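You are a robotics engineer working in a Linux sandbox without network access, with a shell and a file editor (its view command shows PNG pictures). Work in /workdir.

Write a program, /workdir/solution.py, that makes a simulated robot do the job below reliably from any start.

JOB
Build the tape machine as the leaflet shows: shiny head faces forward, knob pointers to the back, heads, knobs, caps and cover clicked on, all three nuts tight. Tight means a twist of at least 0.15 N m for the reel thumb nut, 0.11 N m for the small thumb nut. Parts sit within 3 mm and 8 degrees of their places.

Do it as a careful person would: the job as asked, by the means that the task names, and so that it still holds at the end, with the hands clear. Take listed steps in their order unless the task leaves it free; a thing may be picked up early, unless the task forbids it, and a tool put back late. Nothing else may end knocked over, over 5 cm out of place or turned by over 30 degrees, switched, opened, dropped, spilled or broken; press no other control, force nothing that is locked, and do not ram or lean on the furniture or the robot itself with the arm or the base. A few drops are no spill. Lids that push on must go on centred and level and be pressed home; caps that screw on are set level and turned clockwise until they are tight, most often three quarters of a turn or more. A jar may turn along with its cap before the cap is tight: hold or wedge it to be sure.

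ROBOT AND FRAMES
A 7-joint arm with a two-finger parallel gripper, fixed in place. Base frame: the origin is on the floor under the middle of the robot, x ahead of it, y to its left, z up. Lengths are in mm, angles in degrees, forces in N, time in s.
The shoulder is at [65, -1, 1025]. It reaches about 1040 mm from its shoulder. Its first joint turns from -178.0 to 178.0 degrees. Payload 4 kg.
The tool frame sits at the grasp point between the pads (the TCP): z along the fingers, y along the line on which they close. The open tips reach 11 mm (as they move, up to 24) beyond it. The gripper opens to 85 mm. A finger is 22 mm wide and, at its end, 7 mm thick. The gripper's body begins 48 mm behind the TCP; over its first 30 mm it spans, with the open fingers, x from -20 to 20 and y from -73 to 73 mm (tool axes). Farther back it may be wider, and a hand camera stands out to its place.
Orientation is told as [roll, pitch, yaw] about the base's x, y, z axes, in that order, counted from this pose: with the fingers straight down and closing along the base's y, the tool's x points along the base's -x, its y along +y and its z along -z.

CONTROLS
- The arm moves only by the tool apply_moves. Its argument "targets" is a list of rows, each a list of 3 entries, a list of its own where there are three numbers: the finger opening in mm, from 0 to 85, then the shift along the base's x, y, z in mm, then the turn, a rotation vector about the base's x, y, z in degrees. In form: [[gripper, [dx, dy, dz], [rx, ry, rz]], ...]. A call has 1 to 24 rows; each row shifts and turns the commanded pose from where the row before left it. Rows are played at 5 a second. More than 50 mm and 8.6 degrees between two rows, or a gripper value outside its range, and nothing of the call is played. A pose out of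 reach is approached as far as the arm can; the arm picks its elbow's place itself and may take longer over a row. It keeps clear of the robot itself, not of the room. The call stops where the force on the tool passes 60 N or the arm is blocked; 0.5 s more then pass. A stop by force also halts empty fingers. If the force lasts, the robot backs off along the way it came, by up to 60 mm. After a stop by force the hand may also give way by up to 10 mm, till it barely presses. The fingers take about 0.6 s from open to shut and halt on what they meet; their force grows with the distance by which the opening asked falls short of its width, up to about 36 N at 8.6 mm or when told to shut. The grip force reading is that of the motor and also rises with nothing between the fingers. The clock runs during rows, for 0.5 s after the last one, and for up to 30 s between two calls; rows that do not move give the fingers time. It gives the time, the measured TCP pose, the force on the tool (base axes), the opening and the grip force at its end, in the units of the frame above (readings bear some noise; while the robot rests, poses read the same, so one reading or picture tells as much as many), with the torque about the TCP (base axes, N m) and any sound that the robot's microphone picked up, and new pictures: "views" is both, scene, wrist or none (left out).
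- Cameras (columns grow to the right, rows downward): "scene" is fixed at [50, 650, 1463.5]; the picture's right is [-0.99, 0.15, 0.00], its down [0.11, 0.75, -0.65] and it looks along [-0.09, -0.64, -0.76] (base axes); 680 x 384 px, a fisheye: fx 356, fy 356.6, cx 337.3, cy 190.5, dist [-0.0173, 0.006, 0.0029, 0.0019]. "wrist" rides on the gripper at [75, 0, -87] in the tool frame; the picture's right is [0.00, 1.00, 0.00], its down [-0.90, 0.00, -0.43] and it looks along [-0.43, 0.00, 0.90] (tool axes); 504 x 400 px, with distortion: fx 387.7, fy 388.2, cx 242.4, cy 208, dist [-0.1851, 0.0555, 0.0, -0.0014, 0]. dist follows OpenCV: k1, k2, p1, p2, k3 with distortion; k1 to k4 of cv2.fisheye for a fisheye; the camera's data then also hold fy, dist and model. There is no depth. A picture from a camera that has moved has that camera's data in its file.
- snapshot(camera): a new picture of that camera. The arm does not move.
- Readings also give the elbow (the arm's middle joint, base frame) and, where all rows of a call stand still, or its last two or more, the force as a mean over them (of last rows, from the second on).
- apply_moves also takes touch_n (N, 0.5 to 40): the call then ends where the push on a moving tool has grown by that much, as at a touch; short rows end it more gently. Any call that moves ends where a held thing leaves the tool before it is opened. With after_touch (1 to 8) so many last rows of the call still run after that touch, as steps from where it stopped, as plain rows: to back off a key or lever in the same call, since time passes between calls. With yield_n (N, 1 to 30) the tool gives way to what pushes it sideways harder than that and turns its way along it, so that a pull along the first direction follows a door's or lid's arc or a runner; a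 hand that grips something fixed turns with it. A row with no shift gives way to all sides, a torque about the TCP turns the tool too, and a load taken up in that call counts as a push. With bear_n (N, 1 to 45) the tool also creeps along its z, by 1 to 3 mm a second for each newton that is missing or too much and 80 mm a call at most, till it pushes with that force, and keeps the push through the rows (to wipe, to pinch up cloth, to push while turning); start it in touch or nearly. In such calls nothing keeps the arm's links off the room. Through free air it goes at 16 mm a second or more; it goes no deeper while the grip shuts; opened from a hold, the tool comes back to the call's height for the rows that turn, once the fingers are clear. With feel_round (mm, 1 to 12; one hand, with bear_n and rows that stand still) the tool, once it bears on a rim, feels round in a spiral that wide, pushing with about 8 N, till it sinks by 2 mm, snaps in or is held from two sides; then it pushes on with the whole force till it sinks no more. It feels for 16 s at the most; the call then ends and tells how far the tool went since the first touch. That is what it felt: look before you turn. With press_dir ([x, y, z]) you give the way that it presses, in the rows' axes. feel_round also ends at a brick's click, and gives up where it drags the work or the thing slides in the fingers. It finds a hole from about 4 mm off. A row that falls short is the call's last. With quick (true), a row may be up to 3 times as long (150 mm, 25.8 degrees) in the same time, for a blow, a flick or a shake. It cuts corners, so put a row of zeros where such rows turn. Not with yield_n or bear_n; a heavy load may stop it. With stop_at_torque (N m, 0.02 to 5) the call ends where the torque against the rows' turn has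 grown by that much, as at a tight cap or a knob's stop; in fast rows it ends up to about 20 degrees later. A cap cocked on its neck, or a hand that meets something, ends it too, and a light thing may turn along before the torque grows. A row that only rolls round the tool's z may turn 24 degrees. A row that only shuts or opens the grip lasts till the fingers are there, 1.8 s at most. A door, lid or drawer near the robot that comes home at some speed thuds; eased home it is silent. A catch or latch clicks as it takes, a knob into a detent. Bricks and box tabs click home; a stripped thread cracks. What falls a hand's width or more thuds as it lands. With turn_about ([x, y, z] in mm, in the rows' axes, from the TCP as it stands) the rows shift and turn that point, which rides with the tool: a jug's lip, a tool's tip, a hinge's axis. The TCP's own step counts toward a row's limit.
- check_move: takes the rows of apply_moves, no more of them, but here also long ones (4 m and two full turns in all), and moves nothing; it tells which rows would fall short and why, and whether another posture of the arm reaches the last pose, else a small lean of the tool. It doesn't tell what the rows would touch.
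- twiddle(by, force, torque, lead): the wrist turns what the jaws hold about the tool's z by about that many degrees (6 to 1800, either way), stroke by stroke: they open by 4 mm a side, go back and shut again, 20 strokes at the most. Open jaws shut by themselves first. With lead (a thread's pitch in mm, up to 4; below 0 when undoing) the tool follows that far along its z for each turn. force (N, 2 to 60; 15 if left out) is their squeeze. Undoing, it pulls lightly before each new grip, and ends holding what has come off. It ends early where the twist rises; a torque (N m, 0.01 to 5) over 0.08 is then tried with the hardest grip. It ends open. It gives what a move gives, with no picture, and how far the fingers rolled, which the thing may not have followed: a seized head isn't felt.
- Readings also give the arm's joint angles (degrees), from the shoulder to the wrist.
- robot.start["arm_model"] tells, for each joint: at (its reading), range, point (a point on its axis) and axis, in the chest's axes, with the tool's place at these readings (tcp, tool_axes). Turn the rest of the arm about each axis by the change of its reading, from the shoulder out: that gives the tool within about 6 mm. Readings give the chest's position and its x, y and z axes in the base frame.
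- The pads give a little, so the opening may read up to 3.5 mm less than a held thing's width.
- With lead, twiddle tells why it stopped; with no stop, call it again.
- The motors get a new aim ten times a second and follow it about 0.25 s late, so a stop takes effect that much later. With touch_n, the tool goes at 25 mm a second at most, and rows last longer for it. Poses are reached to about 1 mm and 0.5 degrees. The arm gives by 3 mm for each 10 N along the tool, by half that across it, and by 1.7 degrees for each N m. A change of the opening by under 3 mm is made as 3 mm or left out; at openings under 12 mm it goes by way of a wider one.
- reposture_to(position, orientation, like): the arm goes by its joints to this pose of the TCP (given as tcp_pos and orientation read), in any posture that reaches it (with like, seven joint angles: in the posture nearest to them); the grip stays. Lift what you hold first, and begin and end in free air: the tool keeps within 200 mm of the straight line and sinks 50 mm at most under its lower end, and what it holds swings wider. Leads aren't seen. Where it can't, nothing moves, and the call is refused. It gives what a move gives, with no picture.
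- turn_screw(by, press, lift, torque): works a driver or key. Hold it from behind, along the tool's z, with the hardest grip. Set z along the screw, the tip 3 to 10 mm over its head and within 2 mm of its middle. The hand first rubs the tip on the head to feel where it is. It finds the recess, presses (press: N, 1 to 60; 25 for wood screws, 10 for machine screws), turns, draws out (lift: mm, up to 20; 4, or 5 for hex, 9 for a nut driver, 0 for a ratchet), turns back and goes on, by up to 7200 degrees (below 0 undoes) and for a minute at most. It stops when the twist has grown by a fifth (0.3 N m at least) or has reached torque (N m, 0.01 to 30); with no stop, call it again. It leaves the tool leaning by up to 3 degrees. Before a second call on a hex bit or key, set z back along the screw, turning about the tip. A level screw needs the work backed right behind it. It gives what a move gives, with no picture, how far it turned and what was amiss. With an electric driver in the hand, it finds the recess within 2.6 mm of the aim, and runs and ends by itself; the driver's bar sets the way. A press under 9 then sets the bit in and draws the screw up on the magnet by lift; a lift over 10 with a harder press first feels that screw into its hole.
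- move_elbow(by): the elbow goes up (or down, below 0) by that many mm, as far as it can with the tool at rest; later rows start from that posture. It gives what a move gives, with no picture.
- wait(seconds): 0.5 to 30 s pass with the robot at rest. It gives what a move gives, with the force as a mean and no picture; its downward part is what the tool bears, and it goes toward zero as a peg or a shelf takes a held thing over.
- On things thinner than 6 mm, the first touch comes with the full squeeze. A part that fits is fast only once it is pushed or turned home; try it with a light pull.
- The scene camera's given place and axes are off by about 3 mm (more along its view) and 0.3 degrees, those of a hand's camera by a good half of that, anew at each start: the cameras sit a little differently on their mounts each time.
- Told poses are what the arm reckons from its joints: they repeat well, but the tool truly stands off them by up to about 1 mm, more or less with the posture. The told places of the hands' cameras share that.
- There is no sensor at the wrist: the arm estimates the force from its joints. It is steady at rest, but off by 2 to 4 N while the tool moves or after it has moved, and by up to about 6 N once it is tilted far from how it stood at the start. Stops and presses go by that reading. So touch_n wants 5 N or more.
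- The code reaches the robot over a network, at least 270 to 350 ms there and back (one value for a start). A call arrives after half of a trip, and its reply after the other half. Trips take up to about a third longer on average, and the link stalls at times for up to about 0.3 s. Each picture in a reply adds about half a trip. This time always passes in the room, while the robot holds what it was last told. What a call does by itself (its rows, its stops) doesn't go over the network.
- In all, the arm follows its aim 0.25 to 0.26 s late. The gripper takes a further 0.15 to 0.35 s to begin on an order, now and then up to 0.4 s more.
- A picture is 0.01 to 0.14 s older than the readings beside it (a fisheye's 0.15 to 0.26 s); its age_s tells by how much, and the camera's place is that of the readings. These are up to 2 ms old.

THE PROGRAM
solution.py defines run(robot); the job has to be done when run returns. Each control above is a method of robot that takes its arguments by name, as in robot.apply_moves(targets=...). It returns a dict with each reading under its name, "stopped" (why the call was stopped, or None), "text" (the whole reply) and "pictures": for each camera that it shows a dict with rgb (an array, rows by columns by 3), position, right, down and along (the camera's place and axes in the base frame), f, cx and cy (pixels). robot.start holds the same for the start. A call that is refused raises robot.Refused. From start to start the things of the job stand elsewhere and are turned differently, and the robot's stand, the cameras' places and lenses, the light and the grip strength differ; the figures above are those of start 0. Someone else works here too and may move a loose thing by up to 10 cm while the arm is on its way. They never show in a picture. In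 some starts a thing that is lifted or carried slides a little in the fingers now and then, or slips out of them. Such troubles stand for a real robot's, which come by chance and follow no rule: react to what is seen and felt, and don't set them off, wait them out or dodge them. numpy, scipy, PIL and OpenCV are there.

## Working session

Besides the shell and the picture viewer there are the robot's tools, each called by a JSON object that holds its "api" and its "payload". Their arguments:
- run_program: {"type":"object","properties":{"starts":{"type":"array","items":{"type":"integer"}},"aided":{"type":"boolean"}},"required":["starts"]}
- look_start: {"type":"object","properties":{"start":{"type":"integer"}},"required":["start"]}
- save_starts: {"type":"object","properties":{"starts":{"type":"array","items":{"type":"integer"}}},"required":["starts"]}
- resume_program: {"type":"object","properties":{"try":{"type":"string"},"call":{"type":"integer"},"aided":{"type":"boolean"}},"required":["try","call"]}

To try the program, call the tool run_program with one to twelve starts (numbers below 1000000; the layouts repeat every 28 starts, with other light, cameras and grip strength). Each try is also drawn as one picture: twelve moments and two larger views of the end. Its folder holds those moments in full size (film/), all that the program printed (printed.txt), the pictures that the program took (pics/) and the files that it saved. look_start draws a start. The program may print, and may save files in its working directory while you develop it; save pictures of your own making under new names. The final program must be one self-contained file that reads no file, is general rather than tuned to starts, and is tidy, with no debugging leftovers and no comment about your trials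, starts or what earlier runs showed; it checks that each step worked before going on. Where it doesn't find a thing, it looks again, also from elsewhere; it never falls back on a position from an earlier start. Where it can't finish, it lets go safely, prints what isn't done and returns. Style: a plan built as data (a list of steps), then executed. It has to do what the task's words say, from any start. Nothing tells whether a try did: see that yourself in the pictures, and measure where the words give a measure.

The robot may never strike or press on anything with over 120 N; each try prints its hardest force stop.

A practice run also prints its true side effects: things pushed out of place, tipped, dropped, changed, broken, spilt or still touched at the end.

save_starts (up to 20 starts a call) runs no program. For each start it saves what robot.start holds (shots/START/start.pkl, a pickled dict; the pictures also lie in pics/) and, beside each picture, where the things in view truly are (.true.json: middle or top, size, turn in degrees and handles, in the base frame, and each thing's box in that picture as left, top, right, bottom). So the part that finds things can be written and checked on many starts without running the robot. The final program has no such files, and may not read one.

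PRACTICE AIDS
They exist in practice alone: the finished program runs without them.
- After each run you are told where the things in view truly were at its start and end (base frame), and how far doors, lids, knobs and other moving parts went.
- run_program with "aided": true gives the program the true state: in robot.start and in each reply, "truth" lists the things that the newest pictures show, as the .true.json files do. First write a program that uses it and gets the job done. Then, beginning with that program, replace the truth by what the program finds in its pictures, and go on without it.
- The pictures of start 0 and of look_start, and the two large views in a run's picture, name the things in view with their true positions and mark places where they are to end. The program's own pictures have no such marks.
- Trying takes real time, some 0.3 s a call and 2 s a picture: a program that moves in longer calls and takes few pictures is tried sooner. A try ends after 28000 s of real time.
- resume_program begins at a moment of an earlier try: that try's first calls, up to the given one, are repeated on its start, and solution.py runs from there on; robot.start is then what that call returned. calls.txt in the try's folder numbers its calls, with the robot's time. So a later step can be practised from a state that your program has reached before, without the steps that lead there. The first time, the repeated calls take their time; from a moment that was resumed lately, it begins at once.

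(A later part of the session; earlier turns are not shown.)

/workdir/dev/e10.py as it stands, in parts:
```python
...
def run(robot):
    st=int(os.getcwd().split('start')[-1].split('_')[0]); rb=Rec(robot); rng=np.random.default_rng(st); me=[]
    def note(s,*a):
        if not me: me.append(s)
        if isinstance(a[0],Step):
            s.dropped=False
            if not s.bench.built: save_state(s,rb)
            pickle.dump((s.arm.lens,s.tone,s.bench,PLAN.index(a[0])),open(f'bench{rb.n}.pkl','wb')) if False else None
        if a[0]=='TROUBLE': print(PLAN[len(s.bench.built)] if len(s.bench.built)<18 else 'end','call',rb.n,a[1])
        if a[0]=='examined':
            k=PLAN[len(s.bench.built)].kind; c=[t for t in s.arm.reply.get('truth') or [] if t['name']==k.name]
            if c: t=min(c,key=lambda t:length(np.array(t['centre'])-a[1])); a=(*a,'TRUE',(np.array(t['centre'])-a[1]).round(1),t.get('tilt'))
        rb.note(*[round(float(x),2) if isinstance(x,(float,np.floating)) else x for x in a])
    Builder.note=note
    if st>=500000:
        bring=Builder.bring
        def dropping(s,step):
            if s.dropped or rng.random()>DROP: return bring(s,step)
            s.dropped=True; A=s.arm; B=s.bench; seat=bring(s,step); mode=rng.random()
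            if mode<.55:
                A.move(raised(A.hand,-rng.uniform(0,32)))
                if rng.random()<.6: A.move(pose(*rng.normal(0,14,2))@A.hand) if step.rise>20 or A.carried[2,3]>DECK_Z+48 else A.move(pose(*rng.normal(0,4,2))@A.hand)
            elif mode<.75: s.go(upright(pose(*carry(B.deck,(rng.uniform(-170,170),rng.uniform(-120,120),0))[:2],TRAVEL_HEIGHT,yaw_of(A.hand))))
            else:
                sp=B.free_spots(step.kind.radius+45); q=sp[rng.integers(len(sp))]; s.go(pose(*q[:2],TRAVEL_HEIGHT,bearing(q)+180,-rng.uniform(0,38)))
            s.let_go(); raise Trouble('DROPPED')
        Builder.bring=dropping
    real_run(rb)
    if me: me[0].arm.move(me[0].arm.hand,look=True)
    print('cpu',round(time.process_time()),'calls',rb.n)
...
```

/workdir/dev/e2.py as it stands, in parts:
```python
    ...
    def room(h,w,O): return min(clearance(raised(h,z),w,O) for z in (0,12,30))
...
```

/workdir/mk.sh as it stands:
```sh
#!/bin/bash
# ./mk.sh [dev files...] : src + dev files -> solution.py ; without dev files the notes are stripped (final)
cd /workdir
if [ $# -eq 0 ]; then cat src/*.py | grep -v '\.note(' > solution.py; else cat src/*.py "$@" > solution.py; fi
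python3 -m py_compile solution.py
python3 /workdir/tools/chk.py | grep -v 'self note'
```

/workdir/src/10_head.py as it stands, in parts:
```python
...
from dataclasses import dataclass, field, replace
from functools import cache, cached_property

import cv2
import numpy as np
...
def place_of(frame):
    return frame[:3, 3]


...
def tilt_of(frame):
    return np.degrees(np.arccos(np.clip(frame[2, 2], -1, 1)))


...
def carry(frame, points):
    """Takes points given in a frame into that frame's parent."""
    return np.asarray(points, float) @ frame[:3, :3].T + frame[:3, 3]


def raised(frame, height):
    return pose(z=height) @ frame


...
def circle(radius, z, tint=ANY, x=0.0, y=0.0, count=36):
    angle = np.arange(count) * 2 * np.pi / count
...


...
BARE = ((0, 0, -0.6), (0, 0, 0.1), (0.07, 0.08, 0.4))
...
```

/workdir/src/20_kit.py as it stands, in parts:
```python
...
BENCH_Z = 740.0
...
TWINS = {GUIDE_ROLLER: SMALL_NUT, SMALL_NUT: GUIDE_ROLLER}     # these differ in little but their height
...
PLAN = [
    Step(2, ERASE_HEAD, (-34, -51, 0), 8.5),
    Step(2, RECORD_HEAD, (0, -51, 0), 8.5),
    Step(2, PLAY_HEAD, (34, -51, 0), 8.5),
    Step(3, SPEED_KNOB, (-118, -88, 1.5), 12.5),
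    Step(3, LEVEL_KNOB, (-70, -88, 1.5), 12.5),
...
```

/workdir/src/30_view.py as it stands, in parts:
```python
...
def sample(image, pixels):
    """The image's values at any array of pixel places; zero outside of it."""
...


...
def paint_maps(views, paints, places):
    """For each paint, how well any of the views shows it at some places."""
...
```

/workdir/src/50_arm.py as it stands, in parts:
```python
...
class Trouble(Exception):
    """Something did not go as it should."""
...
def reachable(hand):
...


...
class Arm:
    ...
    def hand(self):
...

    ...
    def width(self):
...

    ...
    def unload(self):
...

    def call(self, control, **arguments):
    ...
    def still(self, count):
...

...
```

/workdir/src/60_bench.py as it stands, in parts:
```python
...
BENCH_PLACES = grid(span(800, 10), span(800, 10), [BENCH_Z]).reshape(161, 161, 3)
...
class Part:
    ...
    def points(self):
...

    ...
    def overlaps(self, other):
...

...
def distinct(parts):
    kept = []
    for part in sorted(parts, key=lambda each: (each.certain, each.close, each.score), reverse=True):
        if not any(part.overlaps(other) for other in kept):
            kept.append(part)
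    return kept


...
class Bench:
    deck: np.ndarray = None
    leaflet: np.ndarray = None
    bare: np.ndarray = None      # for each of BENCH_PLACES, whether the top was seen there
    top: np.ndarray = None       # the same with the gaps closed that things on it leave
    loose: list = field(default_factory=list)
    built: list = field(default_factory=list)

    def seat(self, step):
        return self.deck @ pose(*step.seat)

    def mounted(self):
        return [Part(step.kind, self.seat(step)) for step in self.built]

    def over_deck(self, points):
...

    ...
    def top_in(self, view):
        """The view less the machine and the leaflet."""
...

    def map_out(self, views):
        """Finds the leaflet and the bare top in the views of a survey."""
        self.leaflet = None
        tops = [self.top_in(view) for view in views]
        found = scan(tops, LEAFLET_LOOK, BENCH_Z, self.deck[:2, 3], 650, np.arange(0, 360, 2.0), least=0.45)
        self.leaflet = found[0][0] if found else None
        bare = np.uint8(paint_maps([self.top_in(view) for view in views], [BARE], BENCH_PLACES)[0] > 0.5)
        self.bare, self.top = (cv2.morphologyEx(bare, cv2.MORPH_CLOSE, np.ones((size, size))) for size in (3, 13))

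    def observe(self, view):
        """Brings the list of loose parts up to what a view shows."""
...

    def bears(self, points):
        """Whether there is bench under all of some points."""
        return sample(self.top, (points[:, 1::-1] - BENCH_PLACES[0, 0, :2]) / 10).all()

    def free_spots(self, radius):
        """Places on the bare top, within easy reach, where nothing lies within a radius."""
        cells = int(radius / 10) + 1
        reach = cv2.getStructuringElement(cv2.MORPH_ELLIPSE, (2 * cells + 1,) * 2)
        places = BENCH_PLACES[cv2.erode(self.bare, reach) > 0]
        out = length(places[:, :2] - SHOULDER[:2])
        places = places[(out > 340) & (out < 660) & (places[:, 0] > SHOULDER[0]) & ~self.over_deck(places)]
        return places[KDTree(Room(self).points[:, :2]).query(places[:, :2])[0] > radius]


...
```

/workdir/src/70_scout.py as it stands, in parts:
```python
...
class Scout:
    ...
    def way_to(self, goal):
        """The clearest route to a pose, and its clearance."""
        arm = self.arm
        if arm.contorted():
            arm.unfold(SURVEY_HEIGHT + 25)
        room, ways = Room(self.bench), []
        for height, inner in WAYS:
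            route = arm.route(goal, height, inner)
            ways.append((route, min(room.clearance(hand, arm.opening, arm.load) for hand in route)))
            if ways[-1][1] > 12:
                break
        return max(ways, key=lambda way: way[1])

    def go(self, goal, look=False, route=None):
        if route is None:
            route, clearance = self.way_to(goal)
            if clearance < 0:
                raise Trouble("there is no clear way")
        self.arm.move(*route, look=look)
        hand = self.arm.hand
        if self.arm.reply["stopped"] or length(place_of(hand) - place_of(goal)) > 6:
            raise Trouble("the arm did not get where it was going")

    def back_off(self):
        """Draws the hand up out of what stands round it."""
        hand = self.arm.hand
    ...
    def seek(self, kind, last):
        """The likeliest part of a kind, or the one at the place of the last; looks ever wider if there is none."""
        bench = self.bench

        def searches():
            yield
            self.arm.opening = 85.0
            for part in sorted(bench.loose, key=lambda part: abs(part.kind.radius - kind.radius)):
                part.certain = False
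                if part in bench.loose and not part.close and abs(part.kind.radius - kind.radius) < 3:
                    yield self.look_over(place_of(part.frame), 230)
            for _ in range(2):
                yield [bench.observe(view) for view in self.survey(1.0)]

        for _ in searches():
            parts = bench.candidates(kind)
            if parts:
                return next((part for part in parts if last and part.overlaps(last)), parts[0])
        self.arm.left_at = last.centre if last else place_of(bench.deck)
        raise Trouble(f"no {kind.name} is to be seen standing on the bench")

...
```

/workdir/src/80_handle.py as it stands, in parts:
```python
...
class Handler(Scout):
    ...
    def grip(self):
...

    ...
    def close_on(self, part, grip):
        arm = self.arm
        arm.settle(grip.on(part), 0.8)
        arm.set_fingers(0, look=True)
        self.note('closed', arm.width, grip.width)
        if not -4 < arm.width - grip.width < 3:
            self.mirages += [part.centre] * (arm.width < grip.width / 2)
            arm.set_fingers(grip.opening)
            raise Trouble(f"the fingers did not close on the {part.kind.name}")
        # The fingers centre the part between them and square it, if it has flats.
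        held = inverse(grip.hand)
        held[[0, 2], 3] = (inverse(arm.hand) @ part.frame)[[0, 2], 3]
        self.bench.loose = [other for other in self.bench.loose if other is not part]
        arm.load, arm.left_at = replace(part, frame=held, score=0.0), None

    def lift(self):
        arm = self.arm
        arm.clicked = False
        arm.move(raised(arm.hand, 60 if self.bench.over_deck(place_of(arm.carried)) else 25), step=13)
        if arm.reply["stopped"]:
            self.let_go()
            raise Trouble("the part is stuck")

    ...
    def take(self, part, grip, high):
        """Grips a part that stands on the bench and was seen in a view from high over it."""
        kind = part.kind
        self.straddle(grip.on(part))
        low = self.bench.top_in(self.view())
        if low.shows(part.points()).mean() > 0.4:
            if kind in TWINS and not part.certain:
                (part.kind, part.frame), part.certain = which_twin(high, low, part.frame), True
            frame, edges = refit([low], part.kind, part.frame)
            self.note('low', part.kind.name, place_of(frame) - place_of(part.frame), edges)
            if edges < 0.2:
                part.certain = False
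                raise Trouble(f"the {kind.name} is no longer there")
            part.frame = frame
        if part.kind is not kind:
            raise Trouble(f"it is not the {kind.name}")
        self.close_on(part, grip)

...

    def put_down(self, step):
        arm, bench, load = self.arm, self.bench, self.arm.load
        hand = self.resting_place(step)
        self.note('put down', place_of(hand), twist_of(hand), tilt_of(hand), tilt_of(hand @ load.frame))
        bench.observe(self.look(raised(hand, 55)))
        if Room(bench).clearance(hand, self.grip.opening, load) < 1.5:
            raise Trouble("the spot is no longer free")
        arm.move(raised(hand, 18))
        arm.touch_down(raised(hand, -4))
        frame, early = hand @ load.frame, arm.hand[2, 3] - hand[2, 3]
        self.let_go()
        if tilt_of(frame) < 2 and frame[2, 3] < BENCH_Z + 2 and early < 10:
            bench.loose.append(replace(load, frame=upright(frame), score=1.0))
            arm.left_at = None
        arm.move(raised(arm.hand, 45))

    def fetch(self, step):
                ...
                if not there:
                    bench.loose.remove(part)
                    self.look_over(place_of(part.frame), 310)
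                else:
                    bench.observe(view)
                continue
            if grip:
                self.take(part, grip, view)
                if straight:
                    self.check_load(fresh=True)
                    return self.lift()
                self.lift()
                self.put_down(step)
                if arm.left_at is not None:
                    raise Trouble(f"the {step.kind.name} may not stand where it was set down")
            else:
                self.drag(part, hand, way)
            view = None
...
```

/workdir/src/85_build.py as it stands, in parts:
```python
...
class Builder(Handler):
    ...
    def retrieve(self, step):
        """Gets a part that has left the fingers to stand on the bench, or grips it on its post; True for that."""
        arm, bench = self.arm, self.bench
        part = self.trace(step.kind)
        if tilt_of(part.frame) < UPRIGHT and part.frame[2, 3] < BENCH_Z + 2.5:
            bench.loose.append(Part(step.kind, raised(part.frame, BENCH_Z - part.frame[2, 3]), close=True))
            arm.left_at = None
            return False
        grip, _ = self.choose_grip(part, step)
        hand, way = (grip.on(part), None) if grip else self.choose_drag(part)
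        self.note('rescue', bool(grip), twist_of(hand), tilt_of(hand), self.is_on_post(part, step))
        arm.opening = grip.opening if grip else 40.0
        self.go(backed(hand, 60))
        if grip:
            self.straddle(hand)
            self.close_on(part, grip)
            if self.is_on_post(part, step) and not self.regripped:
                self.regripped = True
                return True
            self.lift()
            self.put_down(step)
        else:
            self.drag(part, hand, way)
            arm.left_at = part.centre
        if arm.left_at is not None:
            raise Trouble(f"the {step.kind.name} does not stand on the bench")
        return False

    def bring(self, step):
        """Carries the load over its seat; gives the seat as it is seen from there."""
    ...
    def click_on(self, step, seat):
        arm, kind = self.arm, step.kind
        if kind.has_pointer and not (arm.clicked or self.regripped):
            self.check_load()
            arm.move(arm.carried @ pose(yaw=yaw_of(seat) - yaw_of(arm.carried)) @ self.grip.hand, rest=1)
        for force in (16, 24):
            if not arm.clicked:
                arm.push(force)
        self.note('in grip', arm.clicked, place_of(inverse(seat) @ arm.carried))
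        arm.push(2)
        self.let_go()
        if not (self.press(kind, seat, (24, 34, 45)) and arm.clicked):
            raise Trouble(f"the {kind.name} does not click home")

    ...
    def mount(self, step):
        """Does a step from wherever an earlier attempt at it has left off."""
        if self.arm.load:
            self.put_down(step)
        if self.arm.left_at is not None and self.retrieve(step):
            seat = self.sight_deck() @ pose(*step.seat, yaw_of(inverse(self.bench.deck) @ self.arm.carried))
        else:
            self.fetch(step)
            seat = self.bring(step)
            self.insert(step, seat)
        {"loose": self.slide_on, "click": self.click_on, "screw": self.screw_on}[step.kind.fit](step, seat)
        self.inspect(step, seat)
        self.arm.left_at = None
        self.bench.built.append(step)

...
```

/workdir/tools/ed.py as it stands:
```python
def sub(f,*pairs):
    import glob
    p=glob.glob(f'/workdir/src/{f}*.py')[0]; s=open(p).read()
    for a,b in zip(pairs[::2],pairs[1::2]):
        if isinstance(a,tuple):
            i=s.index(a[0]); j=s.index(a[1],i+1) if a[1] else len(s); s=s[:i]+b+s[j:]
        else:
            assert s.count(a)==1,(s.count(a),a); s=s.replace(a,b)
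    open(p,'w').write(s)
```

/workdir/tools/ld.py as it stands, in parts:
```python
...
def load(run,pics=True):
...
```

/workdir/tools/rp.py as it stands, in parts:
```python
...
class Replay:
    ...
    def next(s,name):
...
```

```bash
cd /workdir; python3 - <<'E'
exec(open('/workdir/tools/ed.py').read())
sub('60','key=lambda each: (each.certain, each.close, each.score), reverse=True)','key=lambda each: (each.certain, each.score * (1 + each.close)), reverse=True)')
sub('70','''                return next((part for part in parts if last and part.overlaps(last)), parts[0])
''','''                part = next((part for part in parts if last and part.overlaps(last)), parts[0])
                part.kind = kind
                return part
''')
sub('80','''        if not -4 < arm.width - grip.width < 3:
            self.mirages += [part.centre] * (arm.width < grip.width / 2)
''','''        self.bench.loose = [other for other in self.bench.loose if other is not part]
        if not -4 < arm.width - grip.width < 3:
            self.mirages += [part.centre] * (arm.width < grip.width / 2)
            arm.left_at = part.centre
''',
'''        self.bench.loose = [other for other in self.bench.loose if other is not part]
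        arm.load, arm.left_at''','''        arm.load, arm.left_at''',
'if edges < 0.2:\n                part.certain','if edges < 0.12:\n                part.certain',
'''    def put_down(self, step):
''','''    def put_down(self, step, sure=True):
        """Sets the load on the bench; unless it is sure how it sits in the fingers, it has to be traced again."""
''',
'if tilt_of(frame) < 2 and frame[2, 3]','if sure and tilt_of(frame) < 2 and frame[2, 3]',
'''                if straight:
''','''                if straight and (part.certain or part.kind not in TWINS):
''')
sub('85','''        if self.arm.load:
            self.put_down(step)
''','''        if self.arm.load:
            self.put_down(step, sure=False)
''',
'''        for force in (16, 24):
''','''        for force in (16,) if kind.has_pointer else (16, 24):    # a knob turns as the fingers slide on it
''',
'''raised(part.frame, BENCH_Z - part.frame[2, 3]), close=True))''','''raised(part.frame, BENCH_Z - part.frame[2, 3]), close=True))''')
E
cat > /tmp/a.py <<'E'
import json,glob,numpy as np
seen={}
for f in glob.glob('/workdir/shots/*/pics/*.true.json'):
    s=int(f.split('/')[3])%28; d=json.load(open(f)); d=d if isinstance(d,list) else d.get('things',d)
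    for t in d:
        seen.setdefault(t['name'],{}).setdefault(s,t)
print({k:len(v) for k,v in seen.items()})
for k in seen:
    if 'box' in k:
        for s,t in sorted(seen[k].items()): c=np.array(t.get('centre',t.get('middle'))); print(s,c,round(np.hypot(c[0]-60,c[1])),end='; ')
E
python3 /tmp/a.py
```

```text
{'tape machine chassis': 28, 'reel platter': 28, 'full reel': 28, 'guide roller': 28, 'empty reel': 28, 'rubber pinch roller': 28, 'reel thumb nut': 28, 'roller cap': 28, 'speed knob': 28, 'level knob': 28, 'erase head': 28, 'record head': 28, 'playback head': 23, 'head cover': 5, 'small thumb nut': 6}
```

```bash
cd /workdir; python3 - <<'E'
exec(open('/workdir/tools/ed.py').read())
sub('10','from functools import cache, cached_property\n','from functools import cache, cached_property\nfrom itertools import takewhile\n')
sub('60','''    top: np.ndarray = None       # the same with the gaps closed that things on it leave
''','',
'''        bare = np.uint8(paint_maps([self.top_in(view) for view in views], [BARE], BENCH_PLACES)[0] > 0.5)
        self.bare, self.top = (cv2.morphologyEx(bare, cv2.MORPH_CLOSE, np.ones((size, size))) for size in (3, 13))
''','''        self.bare = np.uint8(paint_maps([self.top_in(view) for view in views], [BARE], BENCH_PLACES)[0] > 0.5)
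''',
('    def bears(self, points):','    def free_spots'),'''    def top(self, things):
        """For each of BENCH_PLACES, whether it is bare or under a thing of less than some width."""
        return cv2.morphologyEx(self.bare, cv2.MORPH_CLOSE, np.ones((things // 10, things // 10)))

    def bears(self, points, things=130):
        """Whether there is bench under all of some points."""
        return sample(self.top(things), (points[:, 1::-1] - BENCH_PLACES[0, 0, :2]) / 10).all()

''','cv2.erode(self.bare, reach)','cv2.erode(self.top(30), reach)')
sub('70','''            if ways[-1][1] > 12:
                break
        return max(ways, key=lambda way: way[1])
''','''            if ways[-1][1] > 12:
                break
        route, clearance = max(ways, key=lambda way: way[1])
        return self.kept_low(route, room) if arm.load else route, clearance

    def kept_low(self, route, room):
        """A route that rises no sooner than it has to, so that the load has not far to fall."""
        arm = self.arm

        def free(hand):
            return (reachable(hand) and self.bench.bears(carry(hand, circle(45, 0)[:, :3]), 70)
                    and room.clearance(hand, arm.opening, arm.load) > 12)

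        low = list(takewhile(free, (raised(hand, min(0, arm.hand[2, 3] - hand[2, 3])) for hand in route)))
        return low + route[max(len(low) - 1, 0):]
''')
sub('80','over_deck(place_of(arm.carried)) else 25), step=13)','over_deck(place_of(arm.carried)) else 36), step=13)')
E
sed -n '/def route/,$p' src/50_arm.py | head -30; grep -n "bench.top\b\|\.top\b" src/*.py
```

```text
    def route(self, goal, height, inner=None):
        """The poses on a way to a goal: up to a height, round the arm's foot, and down."""
        def polar(hand, twist_near):
            roll, pitch, yaw = Rotation.from_matrix(hand[:3, :3]).as_euler("xyz", degrees=True)
            point = place_of(hand)
            twist = twist_near + wrap(yaw - bearing(point) - twist_near)
            return distance_out(point), bearing(point), point[2], twist, pitch, roll

        stations = np.repeat([polar(self.hand, self.reply["joint angles"][6] + 180), polar(goal, 180)], 3, axis=0)
        stations[1:-1, 2] = np.maximum(stations[1:-1, 2], height)
        for middle in stations[2:4]:
            middle[0] = min(middle[0], inner or np.inf)
            middle[4:] *= length(middle[4:]) < 35
        poses = []
        for a, b in zip(stations, stations[1:]):
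            shift = b - a
            far = length([shift[0], shift[2], np.radians(shift[1]) * max(a[0], b[0])])
            count = int(np.ceil(max(far / 46, length([shift[1] + shift[3], shift[4], shift[5]]) / 8) - 1e-3))
            for radius, angle, z, twist, pitch, roll in np.linspace(a, b, count + 1)[1:]:
                poses.append(eased(pose(*around(radius, angle, z), angle + twist, pitch, roll)))
        return poses[:-1] + [goal]
src/60_bench.py:156:        return sample(self.top(things), (points[:, 1::-1] - BENCH_PLACES[0, 0, :2]) / 10).all()
src/60_bench.py:162:        places = BENCH_PLACES[cv2.erode(self.top(30), reach) > 0]
```

```bash
cd /workdir; python3 - <<'E'
exec(open('/workdir/tools/ed.py').read())
sub('70','''        return low + route[max(len(low) - 1, 0):]
''','''        return [hand for hand in low if not np.allclose(hand, arm.hand, atol=0.05)] + route[max(len(low) - 1, 0):]
''')
s=open('/workdir/dev/e10.py').read()
i=s.index("            s.dropped=True;"); j=s.index("        Builder.bring=dropping")
s=s[:i]+'''            s.dropped=True; A=s.arm; move=A.move
            def cut(*poses,**kw):
                del A.move
                rows=A.rows(poses,48.); k=int(rng.uniform(0.2,1)*len(rows)); w=min(85.,A.width+12)
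                spin=rng.normal(0,3.,3)*(1,1,0)*(rng.random()<.6)
                rows=rows[:k]+[[w,r[1],np.clip(np.array(r[2])*.5+spin,-4.9,4.9).tolist()] for r in (rows+A.still(2))[k:k+2]]
                for f in range(0,len(rows),24): A.call('apply_moves',targets=rows[f:f+24],views='none')
                A.opening=w; A.unload(); raise Trouble('DROPPED')
            A.move=cut
            try: return bring(s,step)
            finally: A.__dict__.pop('move',None)
'''+s[j:]
s=s.replace("DROP=.4","DROP=.45")
s=s.replace("if a[0]=='TROUBLE': print(PLAN[len(s.bench.built)] if len(s.bench.built)<18 else 'end','call',rb.n,a[1])","if a[0]=='TROUBLE' and str(a[1])!='DROPPED' and 'not stand on' not in str(a[1]): print(len(s.bench.built),rb.n,str(a[1])[4:44],end='; ')")
open('/workdir/dev/e11.py','w').write(s)
E
./mk.sh dev/rec.py dev/e11.py
python3 -c "print([ (s,s%28) for s in range(504026,504040)])"
```

```text
UNDEFINED self in top
UNDEFINED things in top
NO ATTR A __dict__ 2046
[(504026, 26), (504027, 27), (504028, 0), (504029, 1), (504030, 2), (504031, 3), (504032, 4), (504033, 5), (504034, 6), (504035, 7), (504036, 8), (504037, 9), (504038, 10), (504039, 11)]
```

```bash
cd /workdir; sed -i 's/def top(self, things)/def surface(self, things)/; s/self\.top(/self.surface(/g' src/60_bench.py; ./mk.sh dev/rec.py dev/e11.py
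```

```text
NO ATTR A __dict__ 2046
```

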